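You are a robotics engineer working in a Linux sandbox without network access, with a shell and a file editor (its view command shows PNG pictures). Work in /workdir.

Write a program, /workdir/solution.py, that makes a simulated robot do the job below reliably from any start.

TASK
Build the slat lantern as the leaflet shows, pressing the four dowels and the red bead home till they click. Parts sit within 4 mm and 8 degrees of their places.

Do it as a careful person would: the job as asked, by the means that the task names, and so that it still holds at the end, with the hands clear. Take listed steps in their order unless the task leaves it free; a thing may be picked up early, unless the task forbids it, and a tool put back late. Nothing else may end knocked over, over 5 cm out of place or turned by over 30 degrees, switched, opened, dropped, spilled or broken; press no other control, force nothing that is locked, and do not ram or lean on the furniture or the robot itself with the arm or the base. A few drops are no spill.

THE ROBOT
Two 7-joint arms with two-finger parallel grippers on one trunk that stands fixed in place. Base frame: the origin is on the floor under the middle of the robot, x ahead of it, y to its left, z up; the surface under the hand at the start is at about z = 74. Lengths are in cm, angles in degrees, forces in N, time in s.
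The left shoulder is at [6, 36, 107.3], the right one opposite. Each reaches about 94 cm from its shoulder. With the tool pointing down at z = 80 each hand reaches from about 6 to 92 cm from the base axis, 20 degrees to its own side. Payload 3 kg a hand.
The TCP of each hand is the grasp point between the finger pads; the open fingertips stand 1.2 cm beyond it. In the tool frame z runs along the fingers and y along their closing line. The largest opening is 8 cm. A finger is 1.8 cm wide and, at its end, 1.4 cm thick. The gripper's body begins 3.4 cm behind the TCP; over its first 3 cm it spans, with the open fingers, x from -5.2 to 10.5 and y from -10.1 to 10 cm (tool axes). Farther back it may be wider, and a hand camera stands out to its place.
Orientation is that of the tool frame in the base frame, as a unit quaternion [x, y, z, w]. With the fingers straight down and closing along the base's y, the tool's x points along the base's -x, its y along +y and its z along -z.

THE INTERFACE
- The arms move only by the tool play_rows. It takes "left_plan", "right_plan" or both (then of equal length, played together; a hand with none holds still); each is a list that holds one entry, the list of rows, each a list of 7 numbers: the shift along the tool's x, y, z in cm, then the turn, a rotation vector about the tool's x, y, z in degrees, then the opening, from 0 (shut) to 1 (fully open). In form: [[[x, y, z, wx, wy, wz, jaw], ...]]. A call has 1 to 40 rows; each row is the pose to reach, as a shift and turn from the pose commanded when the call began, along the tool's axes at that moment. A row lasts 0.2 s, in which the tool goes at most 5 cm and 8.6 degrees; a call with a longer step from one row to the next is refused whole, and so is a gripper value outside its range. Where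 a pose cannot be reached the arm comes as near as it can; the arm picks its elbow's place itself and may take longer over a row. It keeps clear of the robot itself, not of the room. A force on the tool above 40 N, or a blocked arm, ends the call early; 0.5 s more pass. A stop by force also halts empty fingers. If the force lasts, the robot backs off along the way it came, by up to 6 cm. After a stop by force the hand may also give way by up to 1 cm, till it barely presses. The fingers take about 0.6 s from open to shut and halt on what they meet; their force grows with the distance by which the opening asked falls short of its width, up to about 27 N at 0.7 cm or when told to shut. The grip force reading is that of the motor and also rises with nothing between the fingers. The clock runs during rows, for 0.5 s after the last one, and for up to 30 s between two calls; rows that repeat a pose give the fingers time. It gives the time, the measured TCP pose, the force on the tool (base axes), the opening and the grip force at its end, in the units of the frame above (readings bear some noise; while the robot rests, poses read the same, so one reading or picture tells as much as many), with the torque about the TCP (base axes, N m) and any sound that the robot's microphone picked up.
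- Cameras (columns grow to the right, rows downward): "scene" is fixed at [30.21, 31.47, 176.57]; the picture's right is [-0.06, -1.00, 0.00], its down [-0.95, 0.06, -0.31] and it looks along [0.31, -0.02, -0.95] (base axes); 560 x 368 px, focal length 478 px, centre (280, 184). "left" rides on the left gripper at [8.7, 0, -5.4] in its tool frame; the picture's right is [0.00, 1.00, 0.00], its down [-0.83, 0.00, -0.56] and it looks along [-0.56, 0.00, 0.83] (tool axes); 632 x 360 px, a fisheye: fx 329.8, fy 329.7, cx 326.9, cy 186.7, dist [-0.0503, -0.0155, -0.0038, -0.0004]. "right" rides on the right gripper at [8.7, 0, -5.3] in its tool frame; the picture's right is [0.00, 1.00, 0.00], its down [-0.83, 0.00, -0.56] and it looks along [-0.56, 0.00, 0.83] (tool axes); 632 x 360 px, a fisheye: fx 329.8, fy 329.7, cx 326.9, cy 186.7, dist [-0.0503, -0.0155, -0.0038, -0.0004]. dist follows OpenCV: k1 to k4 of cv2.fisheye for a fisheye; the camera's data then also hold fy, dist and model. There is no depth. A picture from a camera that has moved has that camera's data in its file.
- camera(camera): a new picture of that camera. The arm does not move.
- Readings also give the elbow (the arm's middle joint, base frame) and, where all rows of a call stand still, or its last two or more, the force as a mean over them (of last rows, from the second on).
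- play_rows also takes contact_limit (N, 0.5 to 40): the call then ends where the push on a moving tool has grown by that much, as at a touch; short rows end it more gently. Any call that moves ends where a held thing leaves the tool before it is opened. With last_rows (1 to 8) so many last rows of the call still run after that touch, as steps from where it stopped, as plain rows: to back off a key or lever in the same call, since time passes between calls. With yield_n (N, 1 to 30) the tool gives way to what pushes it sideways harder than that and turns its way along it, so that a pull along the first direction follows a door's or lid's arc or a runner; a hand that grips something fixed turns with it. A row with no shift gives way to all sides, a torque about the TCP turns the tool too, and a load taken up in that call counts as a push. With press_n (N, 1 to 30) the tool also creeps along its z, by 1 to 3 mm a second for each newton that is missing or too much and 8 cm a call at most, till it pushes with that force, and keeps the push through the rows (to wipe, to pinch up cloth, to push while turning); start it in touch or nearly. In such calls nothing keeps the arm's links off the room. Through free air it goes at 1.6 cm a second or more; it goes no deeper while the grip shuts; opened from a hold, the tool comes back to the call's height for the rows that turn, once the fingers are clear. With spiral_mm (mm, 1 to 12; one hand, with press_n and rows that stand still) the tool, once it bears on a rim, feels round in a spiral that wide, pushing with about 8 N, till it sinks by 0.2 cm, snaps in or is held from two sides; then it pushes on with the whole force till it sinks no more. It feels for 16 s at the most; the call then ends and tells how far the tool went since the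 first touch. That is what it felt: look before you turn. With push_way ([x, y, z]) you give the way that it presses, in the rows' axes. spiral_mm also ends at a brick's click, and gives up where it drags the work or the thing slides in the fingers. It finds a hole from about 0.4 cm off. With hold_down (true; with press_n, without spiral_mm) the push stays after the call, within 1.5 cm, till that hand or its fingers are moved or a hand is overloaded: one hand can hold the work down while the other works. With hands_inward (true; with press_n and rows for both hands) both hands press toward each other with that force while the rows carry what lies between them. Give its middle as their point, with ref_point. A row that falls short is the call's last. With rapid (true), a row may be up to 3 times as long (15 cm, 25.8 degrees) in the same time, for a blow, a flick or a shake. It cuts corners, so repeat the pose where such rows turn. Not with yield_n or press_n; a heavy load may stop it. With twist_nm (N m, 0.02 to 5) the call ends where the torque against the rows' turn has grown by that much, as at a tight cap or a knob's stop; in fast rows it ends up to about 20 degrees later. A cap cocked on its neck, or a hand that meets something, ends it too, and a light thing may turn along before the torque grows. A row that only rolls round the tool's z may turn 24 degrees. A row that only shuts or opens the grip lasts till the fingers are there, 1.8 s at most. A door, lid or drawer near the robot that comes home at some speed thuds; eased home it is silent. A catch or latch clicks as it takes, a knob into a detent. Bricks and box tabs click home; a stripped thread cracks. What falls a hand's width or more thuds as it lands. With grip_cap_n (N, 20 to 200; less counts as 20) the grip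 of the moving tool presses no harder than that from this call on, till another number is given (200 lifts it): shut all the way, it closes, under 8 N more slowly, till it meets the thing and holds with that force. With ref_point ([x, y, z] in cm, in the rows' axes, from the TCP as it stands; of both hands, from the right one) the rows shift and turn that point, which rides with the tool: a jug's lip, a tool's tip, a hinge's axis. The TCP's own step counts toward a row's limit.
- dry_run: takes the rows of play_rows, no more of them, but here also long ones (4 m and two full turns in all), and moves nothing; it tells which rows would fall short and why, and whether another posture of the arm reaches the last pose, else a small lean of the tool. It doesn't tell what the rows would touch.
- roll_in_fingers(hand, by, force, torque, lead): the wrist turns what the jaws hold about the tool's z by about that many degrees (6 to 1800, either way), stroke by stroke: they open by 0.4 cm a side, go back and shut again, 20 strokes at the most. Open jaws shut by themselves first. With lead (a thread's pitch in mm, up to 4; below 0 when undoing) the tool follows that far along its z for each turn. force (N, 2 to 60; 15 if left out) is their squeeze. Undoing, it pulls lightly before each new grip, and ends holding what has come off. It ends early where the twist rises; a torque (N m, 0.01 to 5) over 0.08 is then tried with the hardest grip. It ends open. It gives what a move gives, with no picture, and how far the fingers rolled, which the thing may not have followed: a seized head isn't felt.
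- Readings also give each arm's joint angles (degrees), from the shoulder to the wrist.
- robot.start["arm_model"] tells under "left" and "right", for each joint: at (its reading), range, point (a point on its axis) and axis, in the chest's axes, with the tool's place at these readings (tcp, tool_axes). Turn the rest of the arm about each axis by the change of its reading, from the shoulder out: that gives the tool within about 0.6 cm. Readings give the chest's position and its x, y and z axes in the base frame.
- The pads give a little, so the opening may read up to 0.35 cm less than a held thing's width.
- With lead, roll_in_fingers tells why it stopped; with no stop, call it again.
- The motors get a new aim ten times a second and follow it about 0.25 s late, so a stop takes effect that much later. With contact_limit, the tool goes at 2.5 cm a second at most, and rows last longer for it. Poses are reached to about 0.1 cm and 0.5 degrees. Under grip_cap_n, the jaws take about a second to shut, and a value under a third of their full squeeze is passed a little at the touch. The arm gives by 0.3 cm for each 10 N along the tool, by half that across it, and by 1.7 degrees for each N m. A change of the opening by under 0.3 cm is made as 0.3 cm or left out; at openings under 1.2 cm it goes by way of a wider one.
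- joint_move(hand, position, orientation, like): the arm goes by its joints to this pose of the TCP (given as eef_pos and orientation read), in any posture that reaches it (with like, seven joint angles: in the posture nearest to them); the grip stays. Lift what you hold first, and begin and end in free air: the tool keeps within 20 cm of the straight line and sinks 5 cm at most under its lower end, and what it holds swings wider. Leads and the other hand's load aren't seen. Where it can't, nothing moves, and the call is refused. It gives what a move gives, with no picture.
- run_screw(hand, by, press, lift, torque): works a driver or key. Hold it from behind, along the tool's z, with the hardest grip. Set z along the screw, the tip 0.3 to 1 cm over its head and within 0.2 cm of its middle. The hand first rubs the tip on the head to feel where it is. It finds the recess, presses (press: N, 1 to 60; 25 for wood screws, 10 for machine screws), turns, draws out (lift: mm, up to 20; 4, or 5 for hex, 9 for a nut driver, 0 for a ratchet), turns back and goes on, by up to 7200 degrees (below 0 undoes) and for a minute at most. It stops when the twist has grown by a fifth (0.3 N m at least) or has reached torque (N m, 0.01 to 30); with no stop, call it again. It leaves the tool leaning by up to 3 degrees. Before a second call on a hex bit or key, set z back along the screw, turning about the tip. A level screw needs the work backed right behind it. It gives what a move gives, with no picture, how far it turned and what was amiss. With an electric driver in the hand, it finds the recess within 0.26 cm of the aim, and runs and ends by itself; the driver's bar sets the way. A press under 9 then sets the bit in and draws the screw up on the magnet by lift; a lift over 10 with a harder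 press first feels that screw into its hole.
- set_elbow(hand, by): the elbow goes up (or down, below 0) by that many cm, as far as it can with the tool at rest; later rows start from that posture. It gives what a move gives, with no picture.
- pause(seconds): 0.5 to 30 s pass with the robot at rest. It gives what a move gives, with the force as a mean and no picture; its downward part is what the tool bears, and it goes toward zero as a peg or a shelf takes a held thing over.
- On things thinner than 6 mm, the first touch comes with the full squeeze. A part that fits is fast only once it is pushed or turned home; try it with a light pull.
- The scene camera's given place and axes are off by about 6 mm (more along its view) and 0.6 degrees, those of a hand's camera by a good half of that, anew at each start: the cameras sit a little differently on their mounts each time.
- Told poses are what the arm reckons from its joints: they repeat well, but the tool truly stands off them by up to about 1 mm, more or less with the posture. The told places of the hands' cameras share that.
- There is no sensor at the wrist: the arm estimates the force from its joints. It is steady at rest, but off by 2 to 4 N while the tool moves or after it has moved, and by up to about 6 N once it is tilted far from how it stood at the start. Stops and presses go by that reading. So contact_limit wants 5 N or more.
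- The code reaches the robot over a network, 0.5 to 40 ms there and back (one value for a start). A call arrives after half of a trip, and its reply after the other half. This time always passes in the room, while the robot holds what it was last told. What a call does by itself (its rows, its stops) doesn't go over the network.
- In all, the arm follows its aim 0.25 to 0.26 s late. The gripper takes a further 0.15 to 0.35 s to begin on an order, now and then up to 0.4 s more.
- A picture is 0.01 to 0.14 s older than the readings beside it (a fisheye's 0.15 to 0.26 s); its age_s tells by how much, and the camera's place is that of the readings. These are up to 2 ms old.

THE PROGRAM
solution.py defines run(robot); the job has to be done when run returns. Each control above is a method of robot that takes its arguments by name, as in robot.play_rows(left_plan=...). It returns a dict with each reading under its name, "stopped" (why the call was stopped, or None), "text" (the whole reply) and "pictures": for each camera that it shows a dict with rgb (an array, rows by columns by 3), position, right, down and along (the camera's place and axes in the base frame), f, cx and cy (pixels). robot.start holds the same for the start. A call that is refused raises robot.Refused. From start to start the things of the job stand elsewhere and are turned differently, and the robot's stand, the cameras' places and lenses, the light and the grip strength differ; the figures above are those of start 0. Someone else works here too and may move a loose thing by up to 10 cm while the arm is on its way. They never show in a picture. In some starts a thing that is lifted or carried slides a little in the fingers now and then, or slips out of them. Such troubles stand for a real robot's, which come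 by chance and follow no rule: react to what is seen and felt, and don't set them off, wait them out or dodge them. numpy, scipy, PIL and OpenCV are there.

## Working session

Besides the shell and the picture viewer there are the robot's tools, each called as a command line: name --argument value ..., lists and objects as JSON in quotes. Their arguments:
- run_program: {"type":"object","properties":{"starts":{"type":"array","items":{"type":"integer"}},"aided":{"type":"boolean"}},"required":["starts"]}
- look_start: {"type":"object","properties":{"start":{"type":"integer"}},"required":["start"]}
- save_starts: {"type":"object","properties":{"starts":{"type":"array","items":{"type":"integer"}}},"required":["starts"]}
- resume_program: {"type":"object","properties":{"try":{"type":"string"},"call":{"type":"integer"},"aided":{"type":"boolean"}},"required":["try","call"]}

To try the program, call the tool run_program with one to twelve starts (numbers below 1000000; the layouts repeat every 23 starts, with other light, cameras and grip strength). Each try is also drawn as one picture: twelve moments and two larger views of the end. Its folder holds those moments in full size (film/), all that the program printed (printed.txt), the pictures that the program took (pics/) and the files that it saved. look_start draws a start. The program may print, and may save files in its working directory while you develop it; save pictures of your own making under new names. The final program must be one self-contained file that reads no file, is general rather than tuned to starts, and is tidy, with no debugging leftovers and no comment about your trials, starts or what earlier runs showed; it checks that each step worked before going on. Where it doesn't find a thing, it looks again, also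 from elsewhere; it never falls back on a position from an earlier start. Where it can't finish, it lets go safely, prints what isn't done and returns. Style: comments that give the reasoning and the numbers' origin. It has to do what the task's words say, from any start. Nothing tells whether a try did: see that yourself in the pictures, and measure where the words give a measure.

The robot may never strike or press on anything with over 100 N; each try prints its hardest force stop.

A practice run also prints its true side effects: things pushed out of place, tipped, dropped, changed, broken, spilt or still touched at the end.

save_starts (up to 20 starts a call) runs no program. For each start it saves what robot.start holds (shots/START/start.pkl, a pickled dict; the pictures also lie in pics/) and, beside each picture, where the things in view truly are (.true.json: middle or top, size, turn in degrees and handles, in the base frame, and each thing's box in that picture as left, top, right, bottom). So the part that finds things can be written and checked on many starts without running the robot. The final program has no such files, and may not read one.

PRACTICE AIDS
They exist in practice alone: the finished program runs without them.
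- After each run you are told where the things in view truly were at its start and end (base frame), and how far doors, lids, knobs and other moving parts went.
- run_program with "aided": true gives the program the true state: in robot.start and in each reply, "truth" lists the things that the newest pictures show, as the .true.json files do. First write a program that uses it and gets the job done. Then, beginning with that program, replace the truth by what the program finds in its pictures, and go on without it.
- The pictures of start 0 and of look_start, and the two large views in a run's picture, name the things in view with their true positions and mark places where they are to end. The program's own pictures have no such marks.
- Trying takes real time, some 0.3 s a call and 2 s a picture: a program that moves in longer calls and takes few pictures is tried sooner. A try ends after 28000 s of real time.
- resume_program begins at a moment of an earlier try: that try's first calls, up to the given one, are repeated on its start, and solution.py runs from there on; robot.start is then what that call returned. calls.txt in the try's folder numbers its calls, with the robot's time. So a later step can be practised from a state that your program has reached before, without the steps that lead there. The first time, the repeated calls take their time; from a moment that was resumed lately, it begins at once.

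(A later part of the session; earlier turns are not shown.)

```bash
cd /workdir && cat dev/parts/60_bench.py
```

```text
# ---------------------------------------------------------------------------------------------
# The bench: what lies where, and how the hands get about
# ---------------------------------------------------------------------------------------------
# Clearances. Things are known to about 0.15 cm, the room and the hand's own shape to about 0.4.
FINGER_ROOM, BODY_ROOM = 0.15, 0.55
TRAVEL_ROOMS = (2.0, 0.7, 0.35)  # in free moves the arm lags and cuts corners, so more is better
SLIDE = 1.1  # a load may slide this far down in the fingers and still be held
LOAD_ROOM = 0.6  # how high over things a load is carried, should it have slid down
TOUCH = 10.0  # a push that counts as a touch; the force reading is off by up to 6 N

# Where the hands look from, as seen from the table's near left corner: x, y, z, yaw, pitch. The
# yaws differ widely because only a turn about the vertical shows how a camera sits in its mount.
LOOKOUTS = {"left": [(6, -16, 23, 0, 0), (20, -14, 28, 0, -10), (18, -30, 21, -70, 0),
                     (16, -36, 20, 0, 0), (18, -42, 21, 55, 0), (8, -52, 25, -15, 0)],
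            "right": [(6, -64, 26, 0, 0), (24, -68, 28, 0, -5), (12, -50, 22, 55, 0),
                      (14, -58, 23, -30, 0)]}
KIT = ["base", "roof", "rack", "shade", "tea light", "bead"] + [c + " slat" for c in LAYERS] * 2


# A way is a list of poses, which are joined by straight lines, and of leaps, in which the joints go
# straight to new angles.
Leap = namedtuple("Leap", "pose joints")


def at_height(arm, pose, z):
    return arm.drawn_in(Pose([*pose.pos[:2], z], pose.rot))


def in_way(arm, space, pose, width=None, load=None, room=None, limbs=True):
    """The things that the arm comes too near to at a pose; room is the clearance for all of it."""
    found = space.touched(arm.finger_pair(pose, width), room or FINGER_ROOM)
    for body in (HAND.at(pose), *(arm.limbs(pose) if limbs else ())):
        found |= space.touched(body, room or BODY_ROOM)
    if load:
        found |= space.touched(load.at((pose @ load.pose).lifted(-SLIDE)), room or FINGER_ROOM)
    return found


class Postures:
    """Tells which postures keep an arm's limbs clear and its joints within their ranges.

    An arm that is too near to something already, or too twisted, may only not get worse.
    """

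    def __init__(self, arm, space):
        self.arm, self.space = arm, space
        self.room = next((r for r in (BODY_ROOM, 0, -1, -2) if self.clear(arm.joints, r)), -3)
        self.most = max(TWIST_MOST, abs(arm.joints[2]) + 2)

    def clear(self, joints, room):
        limbs = self.arm.limbs(self.arm.linkage.chain(joints)[0], joints)
        return not any(self.space.touched(limb, room) for limb in limbs)

    def fits(self, joints):
        return self.arm.linkage.allows(joints) and abs(joints[2]) <= self.most and self.clear(joints, self.room)

    def near_hand(self, pose, room):
        return in_way(self.arm, self.space, pose, load=self.arm.load, room=room, limbs=False)

    def run_through(self, joints, poses):
        """The joints at each of the poses, as far as they fit, and the most that the arm twists."""
        found, twist = [joints], 0
        for a, b in zip(poses, poses[1:]):
            for pose in self.arm.line(a, b, 2.5):
                joints = self.arm.linkage.follow(joints, pose)
                twist = max(twist, abs(joints[2]))
                if not self.fits(joints):
                    return found, np.inf
            found.append(joints)
        return found, twist

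    def can_leap(self, start, end, stray, steps):
        """Whether the joints can go straight from start to end; stray is how far the hand may swerve.

        With the wrist or the shoulder stretched out, the arm doesn't take the posture asked.
        """
        if end[5] < 3 or abs(end[1]) < 6:
            return False
        first, last = (self.arm.linkage.chain(joints)[0].pos for joints in (start, end))
        for share in np.linspace(1, 0, steps, endpoint=False):
            joints = start + share * (end - start)
            pose = self.arm.linkage.chain(joints)[0]
            if norm(pose.pos - first - share * (last - first)) > stray or pose.pos[2] < min(first[2], last[2]) - 4:
                return False
            if not self.fits(joints) or self.near_hand(pose, 0.5 + stray / 10):
                return False
        return True

    def with_elbow(self, way, then):
        """The way, with a swing of the elbow put in where the limbs need one; or None.

        then are the poses that follow on it.
        """
        poses = [self.arm.pose, *way, *then]
        plain, twist = self.run_through(self.arm.joints, poses)
        best = (twist - 12, way)  # a swing has to be worth it
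        for i in sorted({0, 1, len(way) // 2, len(way) - 1, len(way)} & set(range(len(plain)))):
            for sense in (1, -1) if best[0] > TWIST_EASY else ():
                for joints in self.arm.linkage.swings(plain[i], sense):
                    if not self.can_leap(plain[i], joints, 2, 2):
                        break
                    twist = self.run_through(joints, poses[i:])[1] if abs(joints[2]) < best[0] else np.inf
                    if twist < best[0]:
                        best = (twist, [*way[:i], Leap(poses[i], joints), *way[i:]])
        return best[1] if best[0] < np.inf else None


class Bench:
    def __init__(self, robot):
        self.robot = robot
        self.left, self.right = Arm(robot, "left"), Arm(robot, "right")
        self.room = None
        self.loose = []  # what stands on the table
        self.seated = []  # what sits in the rack or on the base
        self.failed = []  # the poses of grips that haven't worked

    def other(self, arm):
        return self.right if arm.side == "left" else self.left

    @property
    def things(self):
        return self.loose + self.seated

    def named(self, name):
        return [t for t in self.loose if t.name == name]

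    def on(self, holder):
        return [t for t in self.seated if t.holder is holder]

    def riders(self, holder):
        """What shows, besides its outline, where a thing stands: the parts on it, and open holes."""
        parts = [t for t in self.on(holder) if t.kind in ("dowel", "slat", "roof")]
        holes = places("dowel", parts) if holder.kind == "base" else []
        return parts + [Seated("hole", holder, place.lifted(DOWEL_SUNK)) for place in holes]

    def scene(self):
        """All that can hide something from a camera."""
        return [*self.things, self.room.leaflet, *(a.carried() for a in (self.left, self.right) if a.load)]

    # --- getting about ---
    def space(self, arm=None, without=(), also=()):
        """What is in the way; with an arm, the other arm too."""
        large, other = [*self.room.furniture, *also], arm and self.other(arm)
        if other:
            large += other.body() + ([other.carried()] if other.load else [])
        return Space([t for t in self.things if t not in without], large)

    def tracks(self, start, goal):
        """Tracks as seen from above: straight, with the turn first, by a place with room to turn in,
        backing out from beside the leaflet first, and bowed to either side. All keep over the table."""
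        yield [start, goal]
        yield [start, Pose(start.pos, goal.rot), goal]
        corner = self.room.corner
        middle, aside = corner.inward((start.pos + goal.pos) / 2), unit(cross(UP, goal.pos - start.pos))
        for x, y in ((middle[0], -18), (12, -18), (8, -26)):
            via = corner.outward([min(x, middle[0]), min(y, middle[1]), middle[2]])
            yield [start, Pose(via, start.rot), Pose(via, goal.rot), goal]
        if corner.inward(start.pos)[0] > 24:
            yield [start, start.shifted([-14, 0, 0]), goal]
        for via in (corner.outward(middle + bow * aside) for bow in (-9, 9, -16, 16)):
            if self.room.on_table(via, 6):
                yield [start, Pose(via, goal.rot), goal]

    def low_way(self, arm, track):
        """The track, just over whatever lies under it, so that a load can't fall far; and its cost."""
        space, level = Space(self.things, [self.room.table]), min(track[0].pos[2], track[-1].pos[2])
        poses = track[:1] + [p for a, b in zip(track, track[1:]) for p in arm.line(a, b, 1.5)]
        heights = [next((z for z in level + np.arange(0, 15, 0.5) if not in_way(
            arm, space, at_height(arm, p, z), load=arm.load, room=LOAD_ROOM, limbs=False)), level + 15) for p in poses]
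        heights = ndimage.maximum_filter1d(heights, 3)
        bends = np.r_[True, np.abs(np.diff(heights, 2)) > 0.01, True]
        way = [at_height(arm, p, z) for p, z, bend in zip(poses, heights, bends)
               if bend or any(p.close_to(corner) for corner in track)]
        return np.sum(heights - level + 2), [*way, track[-1]]

    def ways(self, arm, goal):
        """Ways to a goal, each with the room to be kept on it: low ones for a load, then ever higher
        ones, and last those that pass under the other hand."""
        tracks, (bottom, top) = list(self.tracks(arm.pose, goal)), sorted((arm.pose.pos[2], goal.pos[2]))
        if arm.load and norm((goal.pos - arm.pose.pos)[:2]) > 3:
            for _, way in sorted((self.low_way(arm, t) for t in tracks), key=lambda low: low[0]):
                yield way, TRAVEL_ROOMS[-1]
        levels = [top + rise for rise in (0, 3, 7, 12)] + [z for z in (bottom + 8, bottom + 3) if z < top]
        for room, level, track in itertools.product(TRAVEL_ROOMS, levels, tracks):
            yield [*(at_height(arm, p, level) for p in track), goal], room

    def route(self, arm, goal, then=()):
        """A free way to a goal, or None."""
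        if not arm.reaches(goal):
            return None
        postures = Postures(arm, self.space(arm))
        too_near = postures.near_hand

        def free(pose, room):
            found = too_near(pose, room)
            if arm.spare(pose) < -0.5 or not found <= near[room]:
                return False
            rising = norm((pose.pos - arm.pose.pos)[:2]) < 0.5 and pose.pos[2] >= arm.pose.pos[2]
            return not found or too_near(pose, 0.1) <= (touching if rising else set())

        # What the hand is near to at either end can't be given that much room on the way.
        near = {room: too_near(arm.pose, room) | too_near(goal, room) for room in TRAVEL_ROOMS}
        touching, failures = too_near(arm.pose, 0.1), 0
        for whole, room in self.ways(arm, goal):
            way = [b for a, b in zip([arm.pose] + whole, whole) if b is goal or not a.close_to(b)]
            if all(free(p, room) for a, b in zip([arm.pose] + way, way) for p in arm.line(a, b, 1.4)):
                way, failures = postures.with_elbow(way, then), failures + 1
                if way or failures > 12:
                    return way
        return None

    def route_by_leap(self, arm, goal, then=()):
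        """A way on which the arm first leaps back to its plain posture, with the hand upright; or None.

        After a grip that leans far over, the wrist may stand so that no straight line leads on.
        """
        postures, ghost = Postures(arm, self.space(arm)), copy.copy(arm)
        upright = from_vector(swing(goal.rot[:, 2], -UP)) @ goal.rot
        touching = postures.near_hand(arm.pose, 0.1)
        for rise in (0, 3, 7, 12):
            start = arm.drawn_in(arm.pose.lifted(rise))
            joints, twist = postures.run_through(arm.joints, [arm.pose, start])
            if twist == np.inf or any(postures.near_hand(p, 0.1) - touching for p in arm.line(arm.pose, start, 1)):
                break
            for higher, pos in itertools.product((0, 5, 10), (start.pos, goal.pos, arm.rest.pos)):
                ghost.pose = at_height(arm, Pose(pos, upright), max(start.pos[2], pos[2]) + higher)
                ghost.joints = arm.plain_posture(ghost.pose)
                steps = int(np.abs(ghost.joints - joints[-1]).max() / 3) + 2
                if postures.can_leap(joints[-1], ghost.joints, 12, steps):
                    onward = self.route(ghost, goal, then)
                    if onward:
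                        return [start, Leap(ghost.pose, ghost.joints), *onward]
        return None

    def get_clear(self, arm):
        """Takes a hand sideways off whatever it would scrape along as it rises."""
        too_near = Postures(arm, self.space(arm)).near_hand
        touching = too_near(arm.pose, 0.1)
        for far, bearing in itertools.product((0, 1, 2, 3.5), range(0, 360, 45)):
            aside = arm.pose.shifted(far * turn("z", bearing)[:, 0] + UP * min(far, 0.6))
            if all(too_near(p, 0.1) <= touching for p in arm.line(arm.pose, aside, 0.5)) and arm.reaches(aside):
                if not any(too_near(aside.lifted(rise), TRAVEL_ROOMS[-1]) for rise in (1, 2, 4, 7, 10)):
                    return far and arm.move(aside, pace=0.5, settle=1, contact_limit=TOUCH)
        return None

    def go(self, arm, way):
        """Follows a way and comes to rest; gives the reason of a stop, or None."""
        if not way:
            return None
        for i, step in enumerate(way):
            if isinstance(step, Leap):
                return self.go(arm, way[:i]) or arm.leap(*step) or self.go(arm, way[i + 1:])
        pace = 2.5 if arm.load else 3.5
        # Only on the way down could something that stands unseen be caught against the table.
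        if way[-1].pos[2] < min([arm.pose, *way][-2].pos[2] - 1, TABLE + 15):
            return arm.move(*way[:-1], pace=pace) or arm.move(way[-1], pace=0.5, settle=2, contact_limit=TOUCH)
        return arm.move(*way, pace=pace, settle=2)

    def way_out(self, arm, goal, then=()):
        """A way for a hand that has no plain one, or None."""
        self.get_clear(arm)
        return self.route(arm, goal, then) or self.route_by_leap(arm, goal, then)

    def travel(self, arm, goal, then=()):
        """Takes a hand to a goal in free air, in a posture from which it can go on through then."""
        way = self.route(arm, goal, then)
        if way is None:
            self.park(self.other(arm))
            way = self.way_out(arm, goal, then) or self.route(arm, goal, then[:1])
        if way is None:
            raise Trouble(f"there is no free way for the {arm.side} hand")
        stopped = self.go(arm, way)
        trace("travel", arm.side, len(way), stopped, arm.pose.pos, arm.joints, arm.elbow)  # DEV
        if stopped:
            raise Trouble(f"the {arm.side} hand was stopped on its way ({stopped})")
        if not arm.pose.close_to(goal):
            raise Trouble(f"the {arm.side} hand fell short of its goal")

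    def park(self, arm):
        """Takes a hand out of the other one's way, to the front of its own shoulder."""
        if not arm.pose.close_to(arm.rest):
            self.go(arm, self.route(arm, arm.rest) or self.way_out(arm, arm.rest))

    # --- looking ---
    def look(self, arm):
        return View(arm.picture(), arm.camera, [arm.finger_pair(fat=0.15), *self.other(arm).body()])

    def tour(self):
        """Pictures of the whole table, from all lookouts that can be got to."""
        views = []
        for arm in (self.left, self.right):
            for x, y, z, yaw, pitch in LOOKOUTS[arm.side]:
                spot = arm.drawn_in(self.room.corner @ tool([x, y, z], yaw, pitch))
                if not self.route(arm, spot):
                    self.park(arm)
                if self.route(arm, spot):
                    self.travel(arm, spot)
                    views.append(self.look(arm))
                    views[-1].hands += [arm.carried()] if arm.load else []
            self.park(arm)
        return views

    def survey(self):
        """Finds the room and the kit, and calibrates the cameras on it."""
        # Nothing is known yet but that the hands start in free air, high over the table's front.
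        self.right.move(self.right.rest)
        for y, pitch in ((22, 8), (12, 15), (30, 15)):
            self.left.move(tool([56, y, TABLE + 31], 0, pitch), settle=2)
            first = self.look(self.left)
            self.room = find_room([first])
            if self.room:
                break
        else:
            raise Trouble("the leaflet isn't to be seen")
        views = [first] + self.tour()
        self.room = find_room(views) or self.room
        # Until the cameras are calibrated their views disagree, so each mark is sought in one alone.
        calibrate(views, find([n for n in KIT if is_mark(n)], views, self.room, count=1))
        self.room = find_room(views) or self.room
        self.loose = find(KIT, views, self.room)
        calibrate(views, self.loose)
        for thing in self.loose:
            fit(thing, best_views(thing, views, self.things), freedom_of(thing), self.things, (0.3,))
            self.take_in(thing, views)

    def take_in(self, thing, views):
        """Notes what goes with a thing that has been found: the base's grain, the rack's dowels."""
        if thing.kind == "base":
            thing.pose = along_grain(thing, views, self.things)
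        if thing.kind == "rack":
            self.seated = [t for t in self.seated if t.holder is not thing]
            dowels = [Seated("dowel", thing, Pose([k * RACK_PITCH, 0, RACK_FLOOR])) for k in (-1.5, -0.5, 0.5, 1.5)]
            self.seated += [dowel for dowel in dowels if is_wood(dowel, views, self.things)]

    def missing(self):
        """The names of the parts of the kit whose places aren't known."""
        known = self.things + [arm.load for arm in (self.left, self.right) if arm.load]
        return list((Counter(KIT + ["dowel"] * 4) - Counter(t.name for t in known)).elements())

    def is_there(self, thing, views, reaches=(0.8, 0.4, 0.2)):
        """Fits a thing, and what rides on it, to views; tells whether it is there."""
        before = thing.pose
        score = fit(thing, views, freedom_of(thing), self.scene(), reaches, self.riders(thing))
        trace("refit", thing.name, score, thing.pose.pos - before.pos, wrap(thing.pose.yaw - before.yaw))  # DEV
        if score < enough(thing):
            thing.pose = before
        return score >= enough(thing)

    def seek_base(self, base, views):
        """Finds a base that has been shifted, by the uppermost flat part on it."""
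        top = [base, *(t for t in self.on(base) if t.kind in ("slat", "roof"))][-1]
        before, place = base.pose, base.pose.inverse() @ top.pose
        guesses = Overview(views, self.room).guesses(top.name, [], place.pos[2])
        for pose in (g.pose @ t @ place.inverse() for g in guesses for t in turns_of(top)):
            base.pose = standing(*pose.pos[:2], pose.yaw)
            if abs(wrap(pose.yaw - before.yaw)) <= 45 and self.is_there(base, best_views(base, views, self.loose)):
                return
        base.pose = before

    def resurvey(self):
        """Looks the whole table over again and forgets what is no longer where it was; gives the views."""
        views = self.tour()
        for rack in self.named("rack"):  # it is fixed to the table, but its dowels may be gone
            self.take_in(rack, views)
        for thing in [t for t in self.loose if t.kind != "rack"]:
            if self.is_there(thing, best_views(thing, views, self.loose), (0.5, 0.25)):
                continue
            trace("gone", thing.name, thing.pose.pos)  # DEV
            if thing.kind == "base":
                self.seek_base(thing, views)
            else:
                self.loose.remove(thing)
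        return views

    def seek(self, name, views):
        found = find_anyhow(name, views, self.room, self.things)
        trace("missing", name, found and found.pose, found and found.pose.tilt)  # DEV
        if found:
            snap("found " + name, best_views(found, views, self.things, 2) or views[:1], [found])  # DEV
            self.loose.append(found)
            self.take_in(found, views)
```

```bash
cd /workdir && cat dev/parts/80_hands.py dev/parts/85_seating.py
```

```text
# ---------------------------------------------------------------------------------------------
# Handling parts
# ---------------------------------------------------------------------------------------------
def holds(arm, load):
    """Whether the opening is that of the load; the pads give by up to 0.35."""
    return -0.5 < arm.width - width_of(load) < 0.25


class Handler(Planner):
    """Picks parts up, pushes them and puts them down."""

    def reach_for(self, arm, thing, pose, then=()):
        """Looks at a thing from above a grip, and goes down to that grip.

        then are the poses that are to follow, for which the elbow is set beforehand.
        """
        own = thing.pose.inverse() @ pose
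        self.failed.append(pose)  # till it has worked
        self.travel(arm, arm.drawn_in(approach(pose)[0]), [pose, *then])
        view = self.look(arm)
        found = self.is_there(getattr(thing, "holder", thing), [view])
        snap("over " + thing.name, [view], [thing])  # DEV
        if not found:
            self.failed.pop()
            self.loose = [t for t in self.loose if t is not thing]
            raise Trouble(f"the {thing.name} isn't where it was")
        way = approach(thing.pose @ own)
        stopped = arm.move(way[1], way[-1], pace=0.5, settle=1, contact_limit=TOUCH)
        trace("down", stopped, arm.pose.pos - way[-1].pos, arm.force, arm.joints)  # DEV
        if not arm.pose.close_to(way[-1]):
            arm.move(way[0])
            raise Trouble(f"the fingers met something on their way to the {thing.name}")
        self.failed.pop()

    @staticmethod
    def lower(arm, goal, pace=0.25, limit=7.0):
        """Goes down gently till it touches; gives how far short of the goal it ended."""
        stopped = arm.move(goal, pace=pace, contact_limit=limit)
        trace("lower", stopped, arm.pose.pos - goal.pos, arm.force, arm.width)  # DEV
        return arm.pose.pos[2] - goal.pos[2]

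    @staticmethod
    def draw_back(arm):
        arm.move(arm.drawn_in(approach(arm.pose)[0]), pace=2, settle=2)

    def pick(self, arm, thing, grip, bound):
        """Grips and lifts a thing; bound is the pose that the thing is bound for."""
        arm.set_fingers(grip.opening)
        self.reach_for(arm, thing, grip.pose, [bound @ held(thing, grip.pose).pose.inverse()])
        pose = arm.pose
        arm.set_fingers(0, grip_cap_n=20 if thing.kind == "shade" else 200)
        load = held(thing, pose, arm.width)
        trace("gripped", thing.name, arm.width, arm.force, load.pose)  # DEV
        if not holds(arm, load):
            self.failed.append(grip.pose)
            self.let_go(arm, grip.opening)
            raise Trouble(f"the fingers missed the {thing.name}")
        (self.loose if thing in self.loose else self.seated).remove(thing)
        arm.load, arm.source = load, thing
        stopped = arm.move(lift_off(thing, arm.pose), pace=1.2)
        trace("lifted", stopped, arm.width, arm.force)  # DEV
        self.check_grip(arm)

    @staticmethod
    def check_grip(arm):
        if not holds(arm, arm.load):
            raise Trouble(f"the {arm.load.name} has slipped out of the fingers")

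    def let_go(self, arm, opening=None):
        """Opens by 0.4 on each side, unless an opening is given, and draws back."""
        opening, arm.load = opening or width_of(arm.load) + 0.8, None
        arm.set_fingers(opening)
        self.draw_back(arm)

    def see_load(self, arm, views):
        """Finds how the load sits in the fingers, and tells if it could. The pads leave it free in their
        own plane only.

        One view can't tell the bead's depth from its height, so it is first taken not to have slid.
        """
        self.check_grip(arm)
        before = arm.carried()
        if before.kind == "bead":
            freedoms = [(0.3, 0.1, 0, 0, 0, 0), (0.05, 0.1, 1, 0, 0.5, 0)]
        elif before.kind == "roof":
            freedoms = [(0.3, 0.3, 1, 3, 3, 3)]
        else:
            squeezed = np.abs(arm.load.pose.rot[1]).round()  # its axis along the closing line
            freedoms = [np.r_[1 - 0.9 * squeezed, (0.6 + 7.4 * squeezed) * [1, 1, not before.is_round]]]
        for freedom in freedoms:
            load = arm.carried()
            score = fit(load, views, freedom, self.things, (1.0, 0.5, 0.25, 0.15))
            trace("load", load.name, score, arm.carried().pose.inverse() @ load.pose)  # DEV
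            if score > 0.3 and (freedom is freedoms[-1] or norm(load.middle - before.middle) < 0.4):
                arm.load = load.at(arm.pose.inverse() @ load.pose)
                return True
        snap("noload", views, [arm.carried()])  # DEV
        return False

    def put_down(self, arm, thing):
        """Stands the load where thing is: on the table, or back in the rack."""
        def end():
            turns = [thing.pose @ t @ arm.load.pose.inverse() for t in turns_of(thing)]
            return min(turns, key=lambda pose: norm(to_vector(pose.rot.T @ planned.rot)))

        planned = thing.pose @ arm.load.pose.inverse()
        self.travel(arm, lift_off(thing, planned).lifted(SLIDE), [planned])
        view = self.look(arm)
        self.see_load(arm, [view])  # one that points away from the camera is put down by touch alone
        snap("put " + arm.load.name, [view], [arm.carried(), thing])  # DEV
        arm.move(lift_off(thing, end()), pace=1)
        if self.lower(arm, end().lifted(-0.4)) > 1.2:
            arm.move(lift_off(thing, end()), pace=1)
            raise Trouble(f"something is in the way of the {thing.name}")
        self.check_grip(arm)
        (self.seated if isinstance(thing, Seated) else self.loose).append(thing)
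        self.let_go(arm)
        if not self.is_there(getattr(thing, "holder", thing), [self.look(arm)]):
            raise Trouble(f"the {thing.name} hasn't stayed where it was put")

    def push(self, arm, slat, hook, push, length):
        """Pushes a slat along the table with the shut fingertips."""
        def stroke():
            return slat.pose.rot @ push.way

        arm.set_fingers(0)
        self.reach_for(arm, slat, hook.pose, [hook.pose.shifted(stroke() * length)])
        start = arm.pose
        stopped = arm.move(start.shifted(stroke() * (length + HOOK_GAP)), pace=0.5, settle=1, contact_limit=TOUCH)
        gone = (arm.pose.pos - start.pos) @ stroke() - HOOK_GAP
        trace("pushed", stopped, length, gone, arm.force)  # DEV
        arm.move(arm.pose.shifted(-HOOK_GAP * stroke()))
        slat.pose = pushed(slat, push, max(gone, 0)).pose
        self.draw_back(arm)
        self.failed.append(hook.pose)  # should the slat not have followed, it is tried in another way
        view = self.look(arm)
        found = self.is_there(slat, [view], (1.6, 0.8, 0.4, 0.2))
        snap("pushed", [view], [slat])  # DEV
        if not found:
            raise Trouble(f"the {slat.name} hasn't gone where it was pushed")
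# ---------------------------------------------------------------------------------------------
# Putting parts on the lantern
# ---------------------------------------------------------------------------------------------
# Where a part doesn't go in as aimed, it is tried again a little to each side.
FEELS = [(0, 0, 0), (0, 0, 0), (0.2, 0, 0), (-0.2, 0, 0), (0, 0.2, 0), (0, -0.2, 0)]
GIVE, HARDEST = 0.06, 37.0  # far out, the arm gives by this much for each N; it stops by itself at 40 N


class Fitter(Handler):
    """Lines parts up with the lantern, lowers them into their places and presses them home."""

    def face(self, arm, target, bearings):
        """Puts a hand where it sees a point from the side, along one of the bearings; tells if it could."""
        for bearing, far, high in itertools.product(bearings, (24, 29, 19), (9.5, 14)):
            spot = tool(target + UP * high - far * turn("z", bearing)[:, 0], bearing, 14)
            if self.route(arm, spot):
                if not arm.load:
                    arm.set_fingers(8)
                self.travel(arm, spot)
                return True
        return False

    def post_witness(self, arm):
        """Has the other hand look along the closing line, to see the lean that the hand's own camera can't."""
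        witness, bearing = self.other(arm), heading(arm.pose.rot[:, 1])
        bearing += 180 * (np.sin(np.radians(bearing)) * witness.sign > 0)
        return self.face(witness, arm.carried().middle, bearing + np.array([0, -20, 20, -35, 35]))

    def see_lantern(self, arm, witnessed):
        """Finds the lantern in the hand's view and the witness's; gives these views.

        The witness's view is tied to the lantern, so that the errors of both cameras drop out. Close
        up, much of the outline is wood against wood, so that less of it has to be found.
        """
        views = [self.look(arm), self.look(self.other(arm)).detach()] if witnessed else [self.look(arm)]
        base, before = self.base, self.base.pose
        score = fit(base, views, (0.3, 0.3, 0, 0, 0, 2), self.scene(), (0.6, 0.3, 0.2), self.riders(base),
                    [view.camera for view in views[1:]])
        trace("lantern", score, base.pose.pos - before.pos, wrap(base.pose.yaw - before.yaw), views[-1].camera.mount if witnessed else "")  # DEV
        if score < 0.33:
            snap("nobase", views, [self.base, *self.on(self.base)])  # DEV
            base.pose = before
            raise Trouble("the base isn't where it was")
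        return views

    def see_both(self, arm, witnessed):
        """Finds the lantern and the load. Both are seen in one picture, and so alike in error."""
        views = self.see_lantern(arm, witnessed)
        if arm.load.kind == "bead":
            self.sits_right(next(t for t in self.seated if t.kind == "roof"), views)
        if not self.see_load(arm, views):
            raise Trouble(f"the {arm.load.name} isn't seen as it should sit in the fingers")
        snap("aim " + arm.load.name, views, [arm.carried(), self.base, *self.on(self.base)])  # DEV

    def as_built(self, thing, place):
        """A place, shifted and turned to suit what the part goes on: the dowels' tops, or the roof's pin."""
        if thing.kind == "bead":
            roof = next(t for t in self.seated if t.kind == "roof")
            return Pose(roof.place.outward([0, 0, KNOB_TOP]), place.rot)
        if thing.kind not in ("slat", "roof"):
            return place
        tops = place.inward([t.place.outward(UP * DOWEL_LONG) for t in self.on(self.base) if t.kind == "dowel"])
        tops = tops[np.abs(tops[:, 1]) < thing.high[1]] * [1, 1, 0]
        holes = np.round(tops / HOLE) * HOLE
        return place @ Pose(tops.mean(0), turn("z", np.degrees(cross(holes, tops)[:, 2].sum() / (holes ** 2).sum())))

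    def over(self, arm, place, height):
        """The tool's pose that holds the load over a place on the base, with its foot at a height."""
        lined_up = self.base.pose @ self.as_built(arm.load, place)
        return lined_up.lifted(height - place.pos[2]) @ arm.load.pose.inverse()

    def aim(self, arm, place, witnessed):
        """Lines the load up just over its place."""
        for _ in range(4):
            self.see_both(arm, witnessed)
            goal = self.over(arm, place, entry(arm.load.name)[0] + AIM)
            trace("aim", goal.pos - arm.pose.pos, to_vector(goal.rot @ arm.pose.rot.T), arm.joints)  # DEV
            if arm.pose.close_to(goal):
                return
            self.travel(arm, goal)
        raise Trouble(f"the {arm.load.name} can't be lined up")

    @staticmethod
    def press(arm, end):
        """Presses straight down toward the tool's pose end, till it clicks, and eases off again.

        A part stays as it stands at the click, and the arm gives sideways under the load. So it goes
        by short steps, each of which also takes the tool back onto the line.
        """
        asked = arm.pose
        while not arm.clicked and arm.force[2] < HARDEST - 2 and min(arm.pose.pos[2], asked.pos[2] + 3) > end.pos[2] - 0.5:
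            step = Pose([*end.pos[:2], arm.pose.pos[2] - min(0.25, GIVE * (HARDEST - arm.force[2]))], end.rot)
            asked = asked @ arm.pose.inverse() @ step
            stopped = arm.play([step] * 2)
            trace("press", stopped, arm.clicked, arm.pose.pos - end.pos, to_vector(arm.pose.rot @ end.rot.T), arm.force, arm.width)  # DEV
            if stopped:
                return
        arm.play([arm.pose @ asked.inverse() @ arm.pose] * 2)
        trace("eased", arm.pose.pos - end.pos, arm.force)  # DEV

    def insert(self, arm, place, feel, witnessed):
        """Lowers the load into its place, aiming off by feel; tells whether it went in."""
        kind, (engage, release) = arm.load.kind, entry(arm.load.name)

        def at(height):
            return self.over(arm, place, height).shifted(feel)

        def short():
            return arm.pose.pos[2] - at(release).pos[2]

        arm.clicked = False
        arm.move(at(engage + 0.6), pace=0.5, contact_limit=TOUCH)
        self.lower(arm, at(release if kind == "slat" else release - 0.3))
        self.check_grip(arm)
        # These have as little as 0.1 cm of play and may come to bear on a rim; then they feel round.
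        perched = {"light": 0.2, "shade": 0.2, "bead": 0.8}.get(kind, np.inf)
        if perched < short() < engage - release + 0.5:
            arm.play([arm.pose] * 8, press_n=10, spiral_mm=4, push_way=(-arm.pose.rot[2]).tolist())
            trace("spiral", short(), arm.pose.pos - at(release).pos, arm.force, arm.clicked)  # DEV
        if kind in ("light", "shade"):
            return short() < 0.3
        if kind == "bead":
            if short() > perched:
                return False
            self.press(arm, arm.pose.lifted(-short()))
            return True
        if kind == "dowel":
            if short() > engage - release - 0.1:
                return False
            self.press(arm, self.over(arm, place, release))
            if arm.clicked:
                return True
        elif short() > 0.45:
            return False
        # The part may have given way in the fingers instead, so a picture has to confirm it.
        self.see_both(arm, witnessed)
        foot = place.inverse() @ self.base.pose.inverse() @ arm.carried().pose
        trace("in", foot, foot.tilt)  # DEV
        deepest = engage - 0.3 if kind == "dowel" else release + 0.6
        return norm(foot.pos[:2]) < 0.7 and place.pos[2] + foot.pos[2] < deepest

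    def seat(self, arm):
        """Puts the load in its place on the lantern, and sees that it sits there."""
        name, kind = arm.load.name, arm.load.kind
        place = self.best_place(arm, arm.load) or self.best_place(arm, arm.load, room=0.1)
        if place is None:
            raise Trouble(f"the {name} can't be put in as it is held")
        engage, release = entry(name)
        self.travel(arm, self.over(arm, place, engage + AIM), [self.over(arm, place, release)])
        witnessed = kind == "dowel" and self.post_witness(arm)
        for feel in FEELS:
            self.aim(arm, place, witnessed)
            start = arm.pose
            if self.insert(arm, place, feel, witnessed):
                break
            arm.move(start, pace=1, settle=2)
        else:
            raise Trouble(f"the {name} doesn't go in")
        part = Seated(name, self.base, place)
        part.home = arm.clicked or kind not in PRESSED
        self.seated.append(part)
        self.let_go(arm)
        self.check_seat(arm, part, witnessed)

    def sits_right(self, part, views):
        """Whether a part is seen in its place; notes how it sits there.

        Parts have about 0.15 cm of play. A dowel may lean, and a push fit may stand proud.
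        """
        twin, others = Thing(part.name, part.pose), [t for t in self.scene() if t is not part]
        rise = 0 if part.home else 0.8
        freedom = {"dowel": (0.1, 0.1, rise, 1.5, 1.5, 0), "bead": (0.1, 0.1, rise, 0, 0, 0),
                   "slat": (0.15, 0.15, 0.15, 0, 0, 1), "roof": (0.15, 0.15, 0.15, 0.5, 0.5, 1)}
        score = fit(twin, views, freedom.get(part.kind, (0.1, 0.1, 0, 0, 0, 0)), others, (0.5, 0.3, 0.2))
        off = twin.middle - part.middle
        trace("sits", part.name, score, off, self.base.pose.inverse() @ twin.pose, "top", self.base.pose.inward(twin.pose.outward(UP * twin.high[2])))  # DEV
        snap("sits " + part.name, views, [twin])  # DEV
        if score < enough(part) or norm(off[:2]) > 0.4 or abs(off[2]) > 0.3 + rise:
            return False
        if part.kind in freedom:
            part.pose = twin.pose
        return True

    def check_seat(self, arm, part, witnessed):
        """Looks at a part that has been let go: from above and, in doubt, from the side."""
        if self.sits_right(part, self.see_lantern(arm, witnessed)) or part.kind in PRESSED and part.home:
            return
        if self.face(arm, part.middle, heading(part.middle - arm.shoulder) + np.array([0, -20, 20])):
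            if self.sits_right(part, self.see_lantern(arm, False)):
                return
        self.seated.remove(part)
        raise Trouble(f"the {part.name} isn't seen in its place")

    def press_home(self, part):
        """Presses a dowel or the bead on its top with the shut fingertips, till it clicks."""
        arm = self.left
        place = self.as_built(part, min(places(part.name, []), key=lambda p: norm(p.pos - part.place.pos)))
        top, home = (pose.outward([0, 0, part.high[2] + TIP]) for pose in (part.pose, self.base.pose @ place))
        space, bearing = self.space(arm, without=[part]), heading(top - arm.shoulder)
        yaws = [yaw for yaw in sorted(range(0, 360, 15), key=lambda yaw: abs(wrap(yaw - bearing)))
                if arm.reaches(tool(top, yaw)) and not in_way(arm, space, tool(home, yaw), 0.0)]
        if not yaws:
            raise Trouble(f"the top of the {part.name} can't be reached")
        arm.set_fingers(0)
        own = self.base.pose.inverse() @ tool(home, yaws[0])
        self.reach_for(arm, part, tool([*top[:2], home[2] + DOWEL_SUNK + 0.6], yaws[0]))
        arm.clicked = False
        self.lower(arm, arm.pose.lifted(-DOWEL_SUNK - 1))
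        self.press(arm, self.base.pose @ own)
        # One that bears the hardest push at its full depth has clicked unheard.
        part.home = arm.clicked or abs(arm.pose.pos[2] - home[2]) < 0.15
        self.draw_back(arm)
        if not part.home:
            raise Trouble(f"the {part.name} doesn't click")
        part.place = place
        arm.set_fingers(4)
        self.check_seat(arm, part, False)
```

```bash
cd /workdir && cat dev/parts/90_job.py dev/parts/50_finding.py
```

```text
# ---------------------------------------------------------------------------------------------
# The job
# ---------------------------------------------------------------------------------------------
STEPS = ("tea light", "shade", "dowel", *(colour + " slat" for colour in LAYERS), "roof", "bead")
MOST_MOVES, MOST_TROUBLES = 120, 8


class Builder(Fitter):
    """Works through the leaflet, and takes stock anew whenever something has gone amiss."""

    def open_steps(self):
        done = [t for t in self.seated if t.holder.name == "base" and t.home]
        return [name for name in STEPS if places(name, done)]

    def next_option(self, name):
        """The next move toward putting in a part of this name."""
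        parts = [t for t in self.things if t.name == name and t not in self.on(self.base)]
        if not parts:
            raise Trouble(f"no {name} is to be found")
        # What has fallen is seen to first, for it may lie on the lantern. What the lantern would hem
        # in is taken away while there is still room over the base. The farthest dowel takes the
        # most slanting grip, which suits the farthest hole.
        firsts = [([t], t.name == name) for t in self.loose
                  if t.kind == "dowel" or not t.stands and (t.name == name or t.kind == "slat")]
        if name == "shade":
            firsts.append(([t for t in self.loose if self.hemmed_in(t)], False))
        if name == "dowel":
            firsts.append(([max(parts, key=lambda t: norm(t.pose.pos - self.left.shoulder))], True))
        options = itertools.chain((self.first_move(*first) for first in [*firsts, (parts, True)]),
                                  (self.first_move([t], True, askew=True) for t in parts),
                                  (self.detour(t) for t in parts))
        for option in filter(None, options):
            return option
        self.failed.clear()
        raise Trouble(f"there is no way to get at the {name}")

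    def advance(self, name):
        """Makes one move toward putting in a part of this name."""
        keep(self)  # DEV
        for part in self.on(self.base):
            if not part.home:
                return self.press_home(part)
        for arm in (self.left, self.right):
            if arm.load:
                return self.seat(arm) if arm.load.name == name else self.set_aside(arm)
        _, arm, thing, action, grip, goal, _ = self.next_option(name)
        trace("=====", name, ":", action, thing.name, arm.side, thing.pose.pos, grip.pitch, grip.offset, grip.opening, goal)  # DEV
        self.park(self.other(arm))
        if action == "push":
            self.push(arm, thing, grip, *goal)
        elif action == "shift":
            self.pick(arm, thing, grip, goal.lifted(2))
            self.set_aside(arm, goal)
        else:
            height = entry(name)[0] + AIM
            self.pick(arm, thing, grip, (self.base.pose @ goal).lifted(height - goal.pos[2]))
            self.seat(arm)

    def set_aside(self, arm, goal=None):
        """Puts a load down: at a goal, or back where it came from, or else on a free spot."""
        load, source = arm.carried(), arm.source
        in_rack = isinstance(source, Seated)
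        first = [goal] if goal else [source.pose] if source.stands or in_rack else []
        others = [] if in_rack else [self.spots(load, rest) for rest, _ in rests_for(load)]
        spot = self.free_spot(arm, arm.load, itertools.chain(first, *others))
        if spot is None:
            raise Trouble(f"there is no room to put the {load.name} down")
        thing = source if in_rack else Thing(load.name, spot)
        thing.pose = spot
        self.park(self.other(arm))
        self.put_down(arm, thing)

    def free_hands(self):
        """Opens the fingers that have lost their load, and puts down what is still held, if it can."""
        for arm in (self.left, self.right):
            try:
                if arm.load and holds(arm, arm.load):
                    self.set_aside(arm)
            except Trouble as trouble:
                print(trouble)
                trace("TROUBLE too", trouble)  # DEV
            if arm.load and not holds(arm, arm.load):
                self.let_go(arm, 4)

    def recover(self):
        """Frees the hands, takes stock and seeks what is missing."""
        self.free_hands()
        views = self.resurvey()
        # The part that was to go in next may have fallen into its place.
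        name = self.open_steps()[0]
        for place in places(name, self.on(self.base)) if self.named("base") else ():
            part = Seated(name, self.base, place)
            part.home = part.kind not in PRESSED
            if name in self.missing() and self.sits_right(part, best_views(part, views, [self.room.leaflet], 3)):
                self.seated.append(part)
        for name in self.missing():
            if name in self.missing():  # the dowels are found with their rack
                self.seek(name, views)

    def build(self):
        """Goes on till all is done, or till too much has gone amiss over one part."""
        troubles, amiss = Counter(), False
        for _ in range(MOST_MOVES):
            try:
                if amiss and self.open_steps():
                    self.recover()
                amiss = False
                if not self.open_steps():
                    return
                self.advance(self.open_steps()[0])
            except Trouble as trouble:
                print(trouble)
                trace("TROUBLE", trouble)  # DEV
                amiss, stage = True, sum(t.holder.name == "base" for t in self.seated)
                troubles[stage] += 1
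                if troubles[stage] > MOST_TROUBLES:
                    return

    def finish(self):
        """Empties the hands and takes them away. A load that has no place is let go where it touches down."""
        self.free_hands()
        for arm in (self.left, self.right):
            if arm.load:
                self.lower(arm, arm.pose.lifted(TABLE - arm.carried().lowest))
                self.let_go(arm)
        for arm in (self.left, self.right):
            self.park(arm)


def run(robot):
    robot = Spy(robot)  # DEV
    builder = Builder(robot)
    builder.survey = lambda survey=builder.survey: resumed(builder) or survey()  # DEV
    try:
        builder.survey()
        builder.build()
        builder.finish()
    except Trouble as trouble:
        print(trouble)
    undone = builder.open_steps()
    print("Not done: " + ", ".join(undone) if undone else "The lantern is built.")
# ---------------------------------------------------------------------------------------------
# Finding things
# ---------------------------------------------------------------------------------------------
def find_leaflet(views):
    """The middle of the leaflet's foot: where its border is brightest against its surroundings."""
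    def border(inset):
        half, up = LEAFLET_WIDE / 2 - inset, np.linspace(2, 14, 9)
        sides = [np.stack([0 * up, 0 * up + y, up], 1) for y in (-half, half)]
        foot = [[0, y, inset] for y in np.linspace(-19, 19, 18)]
        return leaflet(Pose()).pose.outward(np.vstack([*sides, foot]))

    def contrast(feet, inset):
        total, count = 0, 0
        for view in views:
            inner, outer = (feet[:, None] + border(d) for d in (inset, -inset))
            seen = (view.shows(inner.reshape(-1, 3)) & view.shows(outer.reshape(-1, 3))).reshape(len(feet), -1)
            white = view.colour("white")
            rise = sample(white, view.project(inner)) - sample(white, view.project(outer))
            total, count = total + (np.clip(rise, -1, 1) * seen).sum(1), count + seen.sum(1)
        return total / np.maximum(count, 24)

    # The first search covers all places from which the parts in front of it could be reached.
    best = np.array([82.0, 16.0, TABLE])
    for long, wide, step in ((14, 24, 0.7), (1, 1, 0.1)):
        feet = best + np.mgrid[-long:long:step, -wide:wide:step, 0:1].reshape(3, -1).T
        scores = contrast(feet, max(step, 0.3))
        best = feet[np.argmax(scores)]
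    return Pose(best) if scores.max() > 0.3 else None


def find_room(views):
    """The room, from the leaflet and from the two edges of the table that lie near it."""
    foot = find_leaflet(views)
    if foot is None:
        return None

    def edge(lines, across):
        """The line along which the brightness steps most steadily, away from coloured things."""
        steps = 0
        for view in views:
            sides = [view.project(lines + d * np.array(across)) for d in (-0.25, 0.25, -0.9, 0.9)]
            white = [sample(view.colour("white"), side) for side in sides]
            step = white[0] - white[1] - (white[2] - white[3]) * 0.25 / 0.9  # less a shadow's even slope
            step *= np.min([sample(view.colour("dull"), side) for side in sides], 0)
            step *= view.shows(lines.reshape(-1, 3), [leaflet(foot)], 8).reshape(step.shape)
            steps = steps + np.abs(np.clip(step, -0.1, 0.1).mean(1)) + np.abs(np.median(step, 1))
        return lines[np.argmax(steps), 0]

    side = foot.outward(np.mgrid[-26:16:0.5, 28:44:0.1, 0:1].transpose(2, 1, 3, 0)[:, :, 0])
    front = foot.outward(np.mgrid[-38:-25:0.1, -15:25:0.5, 0:1].transpose(1, 2, 3, 0)[:, :, 0])
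    return Room(standing(edge(front, [1, 0, 0])[0], edge(side, [0, 1, 0])[1]), foot)


# How each kind is sought from above: its colour, the height at which it is cut, and the length
# and width of that cut (no width: a disc). Of the shade, which is clear, only the rim is sure to show.
LOOKS = {"base": ("brown", BASE_HIGH, BASE_SIDE, BASE_SIDE),
         "roof": ("wood", ROOF_HIGH, ROOF_SIDE, ROOF_SIDE),
         "rack": ("wood", RACK_HIGH, RACK_LONG, RACK_WIDE),
         "shade": ("glass", SHADE_HIGH, 2 * SHADE_RADIUS, None),
         **{c + " slat": (c, SLAT_HIGH, SLAT_LONG, SLAT_WIDE) for c in LAYERS},
         "tea light": ("white", LIGHT_HIGH, 2 * LIGHT_RADIUS, None),
         "bead": ("red", SLAT_HIGH, 2 * BEAD_RADIUS, None)}
CELL, VOXEL = 1 / 3, 0.4


def stencil(long, wide, yaw, hollow):
    """A filter that gives the mean within a shape less the mean over a band around it."""
    half = int((np.hypot(long, wide or 0) / 2 + 1.5) / CELL)
    points = np.mgrid[-half:half + 1, -half:half + 1, 0:1].transpose(1, 2, 3, 0)[:, :, 0] * CELL
    shape = block(long, wide, 99) if wide else post(long / 2, 0, 99)
    out = shape.distance(points @ turn("z", yaw) + 50 * UP)
    inside, band = np.clip(0.5 - out / CELL, 0, 1), (out > 0.35) & (out < 1.2)
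    inside *= (out > -0.35) | (not hollow)
    return (inside / inside.sum() - band / band.sum()).astype(np.float32)


class Overview:
    """The table as seen from above, put together from several views."""

    def __init__(self, views, room):
        self.views, self.room, self.cuts = views, room, {}
        cells = np.mgrid[-3:TABLE_DEEP + 2:CELL, -OWN_WIDE - 3:3:CELL, 0:1]
        self.grid = room.corner.outward(cells.transpose(1, 2, 3, 0)[:, :, 0])

    def sheet(self, colour, height):
        """The colour's map on a level plane; near and steep views count most."""
        if height not in self.cuts:
            points, cut = self.grid.reshape(-1, 3) + height * UP, []
            for view in self.views:
                ray = view.pose.pos - points
                weight = view.shows(points, [self.room.leaflet]) * (ray[:, 2] / norm(ray) ** 2) ** 2
                cut.append((view.project(points), weight))
            self.cuts[height] = cut
        total = sum(weight * sample(view.colour(colour), pixels)
                    for view, (pixels, weight) in zip(self.views, self.cuts[height]))
        weights = sum(weight for _, weight in self.cuts[height])
        sheet = np.where(weights > 0, total / (weights + 1e-12), np.median(total / (weights + 1e-12)))
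        return sheet.reshape(self.grid.shape[:2]).astype(np.float32)

    def guesses(self, name, known, rise=0.0):
        """Likely poses of a kind of thing that stands at some rise, the best first, away from known things."""
        colour, height, long, wide = LOOKS[name]
        sheet = self.sheet(colour, rise + height)
        yaws = np.arange(0, 90 if wide == long else 180, 5) if wide else [0]
        scores = np.array([cv2.filter2D(sheet, -1, stencil(long, wide, yaw, name == "shade"))
                           for yaw in yaws])
        score = scores.max(0) * self.room.on_table(self.grid, 0.3)
        for thing in known:
            score[thing.distance(self.grid + 0.2 * UP) < 0.5] = 0
        for _ in range(6):
            cell = np.unravel_index(np.argmax(score), score.shape)
            if score[cell] < 0.22:
                return
            guess = Thing(name, standing(*self.grid[cell][:2], yaws[np.argmax(scores[:, cell[0], cell[1]])]))
            yield guess.at(guess.pose.lifted(rise))
            score[guess.distance(self.grid + 0.2 * UP) < 0.8] = 0


def best_views(thing, views, others, count=5):
    """The nearest views that show much of a thing."""
    def shown(view):
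        return view.shows(thing.skin()[::7], [t for t in others if t is not thing]).mean() > 0.45

    return sorted(filter(shown, views), key=lambda v: norm(v.pose.pos - thing.middle))[:count]


def freedom_of(thing):
    """How a thing can be out of place: one that rests on the table can only shift and turn on it."""
    if not thing.rests:
        return ASKEW
    upward = np.abs(thing.pose.rot[2]).round()
    return np.r_[3 * (1 - upward), 30 * upward * [1, 1, not thing.is_round]]


def share_of(colour, points, views, others=()):
    """How much of what the views show of some points has a colour."""
    seen = np.array([view.shows(points, others) for view in views])
    values = np.array([sample(view.colour(colour), view.project(points)) for view in views])
    return (values * seen).sum() / max(seen.sum(), 1)


def has_flame(light, views):
    """Tells the tea light from other bright spots, and its top from its foot."""
    body = Thing(light.name, light.pose, light.solids[:1])
    return share_of("dull", light.pose.outward(np.outer((2.1, 2.4, 2.7), UP)), views, [body]) < 0.5


def is_wood(dowel, views, others):
    """Where a dowel is, nearly all of its axis shows wood; where there is none, half of it at the most."""
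    return share_of("wood", dowel.pose.outward(np.outer(np.arange(0.3, DOWEL_LONG, 0.4), UP)), views, others) > 0.88


def find(names, views, room, known=(), count=5):
    """Seeks one thing for each of the names and fits it to count views; gives those found."""
    overview, found = Overview(views, room), []
    for name in (n for n in LOOKS if n in names):
        wanted = names.count(name)
        for guess in overview.guesses(name, [*known, *found]):
            others = [*known, *found, room.leaflet]
            seen_in = best_views(guess, views, others, count)
            if not seen_in or fit(guess, seen_in, freedom_of(guess), others, (1.0, 0.5, 0.3)) < enough(guess):
                continue
            if any(t.distance(guess.middle) < 0.3 for t in [*known, *found]):
                continue
            if name == "tea light" and not has_flame(guess, seen_in):
                continue
            found.append(guess)
            wanted -= 1
            if not wanted:
                break
    return found


def carve(colour, views, room, known):
    """Points in space that have a colour from all sides and belong to no known thing, each with the
    number of views that show it against another colour."""
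    cells = np.mgrid[0:TABLE_DEEP:VOXEL, -OWN_WIDE:2:VOXEL, VOXEL:DOWEL_TOP + 3:VOXEL]
    points = room.corner.outward(cells.reshape(3, -1).T)
    coloured = np.array([sample(view.colour(colour), view.project(points)) > 0.5 for view in views])
    kept = np.flatnonzero(coloured.sum(0) >= 2)
    kept = kept[np.all([t.distance(points[kept]) > 0.3 for t in [*known, *room.furniture[1:]]], 0)]
    alike = [room.leaflet, *(t for t in known if any(s.colour == colour for s in t.solids))]
    points, (hits, misses) = points[kept], np.zeros((2, len(kept)))
    for view, has_colour in zip(views, coloured[:, kept]):
        eye, seen = view.pose.pos, view.shows(points, [t for t in known if t.kind != "shade"])
        behind = np.any([t.hides(eye, eye + 4 * (points - eye), 0) for t in alike], 0)
        hits, misses = hits + (seen & has_colour & ~behind), misses + (seen & ~has_colour)
    weights = hits - 3 * misses
    best = np.argsort(-weights, kind="stable")[:min((weights >= 1).sum(), 1500)]
    return points[best], weights[best]


def clouds(points, weights, half, radius):
    """The points within a capsule, for the few places where it holds the most weight."""
    chance = np.random.default_rng(0)
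    for _ in range(5):
        if len(points) < 8:
            return
        a, b = points[chance.choice(len(points), (2, 3000), p=weights / weights.sum())]
        offsets, axes = points - (a + b)[:, None] / 2, unit(b - a)[:, None]
        inside = norm(offsets - axes * np.clip((offsets * axes).sum(-1, keepdims=True), -half, half)) < radius
        inside = inside[np.argmax(inside @ weights)]
        if inside.sum() >= 8:
            yield points[inside]
        points, weights = points[~inside], weights[~inside]


def settled(thing):
    """The thing at rest on the table, if it is nearly so."""
    if thing.kind in REVERSIBLE and thing.pose.tilt > 90:
        thing = thing.turned(OVER)
    if thing.is_round and thing.pose.tilt > 8:
        thing = thing.turned(turn("z", heading(thing.pose.rot[2]) - 90))  # its y axis upward
    rot = thing.pose.rot
    axis = np.argmax(np.abs(rot[2]))
    lean = swing(rot[:, axis] * np.sign(rot[2, axis]), UP)
    laid = thing.laid(thing.middle, from_vector(lean) @ rot)
    moved = laid.pose.outward(thing.bounds) - thing.pose.outward(thing.bounds)
    return laid if np.abs(moved[:, 2]).max() < 0.45 else thing


# The half length and the radius of a capsule that holds a part.
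CAPSULES = {"slat": (4.8, 1.3), "dowel": (4.8, 0.5), "roof": (0, 8), "bead": (0, 1.4), "shade": (0, 4.4)}


def poses_for(name, views, room, known):
    """Rough poses of a part that may have fallen: from its colour in space, or by heights if it has none."""
    part = Thing(name, Pose())
    lying = [turn("z", yaw) @ ON_SIDE for yaw in range(0, 180, 30)]
    if part.kind in ("light", "shade"):
        overview = Overview(views, room)
        for rise in (0, SLAT_HIGH, BASE_HIGH):
            yield from (guess.pose for guess in overview.guesses(name, [], rise))
    if part.kind == "light":  # on its rim, or overturned and propped up by its flame
        spots = [guess.pose.pos + UP * 1.3 for guess in overview.guesses(name, known, 0.6)][:3]
        for spot, tilt, yaw in itertools.product(spots, (90, 138), range(0, 360, 60)):
            yield Pose(spot, turn("z", yaw) @ turn("x", tilt)) @ Pose(-UP * LIGHT_HIGH / 2)
    if part.kind not in CAPSULES:
        return
    colour = "wood" if part.kind == "dowel" else LOOKS[name][0]
    for cloud in clouds(*carve(colour, views, room, known), *CAPSULES[part.kind]):
        longest, _, thinnest = np.linalg.svd(cloud - cloud.mean(0), full_matrices=False)[2]
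        along = frame(UP, longest, UP + 0.01).rot
        rots = {"slat": [along @ turn("z", roll) @ ON_END for roll in (0, 30, 60, 90, 135)],
                "dowel": [along],
                "roof": [frame(UP, thinnest * np.sign(thinnest[2]), longest).rot @ turn("z", yaw)
                         for yaw in (0, 30, 60)],
                "bead": [UPRIGHT, *lying], "shade": lying}
        yield from (Pose(cloud.mean(0), rot) @ Pose(-part.centre) for rot in rots[part.kind])


def find_anyhow(name, views, room, known):
    """Seeks a part that may lie in any way, also on top of others; gives it, or None."""
    def fitted(thing, freedom, reaches):
        others = [*known, room.leaflet]
        return fit(thing, best_views(thing, views, others), freedom, others, reaches)

    def is_possible(thing):
        """It has to be borne by something, and to be clear of all but what it may hang on or stand in."""
        gaps = {t: t.distance(thing.skin()).min() for t in [*known, room.table]}
        if min(gaps.values()) > 0.4 or any(gap < -0.35 and t.kind not in ("dowel", "shade") for t, gap in gaps.items()):
            return False
        if thing.kind == "dowel":
            return is_wood(thing, views, known)
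        return thing.kind != "light" or has_flame(thing, best_views(thing, views, known))

    guesses = [Thing(name, pose) for pose in poses_for(name, views, room, known)]
    found = find([name], views, room, known) + [
        settled(g) for g in guesses if fitted(g, (1.5, 1.5, 1.5, 20, 20, 20), (1.2, 0.8, 0.5, 0.3)) > enough(g)]
    # Where it fits as well, a thing is rather taken to stand as it should.
    scored = [(fitted(t, freedom_of(t), (0.3,)) + 0.04 * t.stands + 0.03 * t.rests, t) for t in found]
    scored = [(score, t) for score, t in scored if score > enough(t) and is_possible(t)]
    trace("anyhow", name, [(round(float(s), 2), t.middle, round(t.pose.tilt), bool(t.rests)) for s, t in scored])  # DEV
    return max(scored, key=lambda pair: pair[0])[1] if scored else None


def is_mark(name):
    """Things with long, sharp edges serve as marks for the calibration."""
    return name.split()[-1] in ("base", "roof", "slat")


def calibrate(views, things):
    """Fits the cameras' mounts, together with the marks, to views from several sides."""
    marks = [t for t in things if is_mark(t.name)]
    cameras = list({id(v.camera): v.camera for v in views}.values())
    for reach in (0.8, 0.4, 0.25):
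        edges = [Edges(t, v, reach, things) for t in marks for v in views
                 if norm(t.middle - v.pose.pos) < 38]
        adjust(edges, {t: ON_TABLE for t in marks}, cameras)


def along_grain(base, views, others):
    """The base's pose with its x axis along the grain, where the brightness varies least."""
    spots = np.mgrid[-5.6:5.7:0.4, -5.6:5.7:0.4, 0:1].transpose(1, 2, 3, 0)[:, :, 0]
    bare = (norm(spots) > RING_RADIUS + 0.7) & (np.abs(np.abs(spots[..., :2]) - HOLE).max(-1) > 0.9)
    points, streaks = base.pose.outward(spots + UP * BASE_HIGH), np.zeros(2)
    for view in best_views(base, views, others, 3):
        seen = bare & view.shows(points.reshape(-1, 3), [t for t in others if t is not base]).reshape(bare.shape)
        white = np.where(seen, sample(view.colour("white"), view.project(points)), np.nan)
        streaks += [np.nanmedian(np.abs(w[4:] - 2 * w[2:-2] + w[:-4])) for w in (white, white.T)]
    return base.pose @ Pose(rot=turn("z", 90 * np.argmin(streaks)))
```

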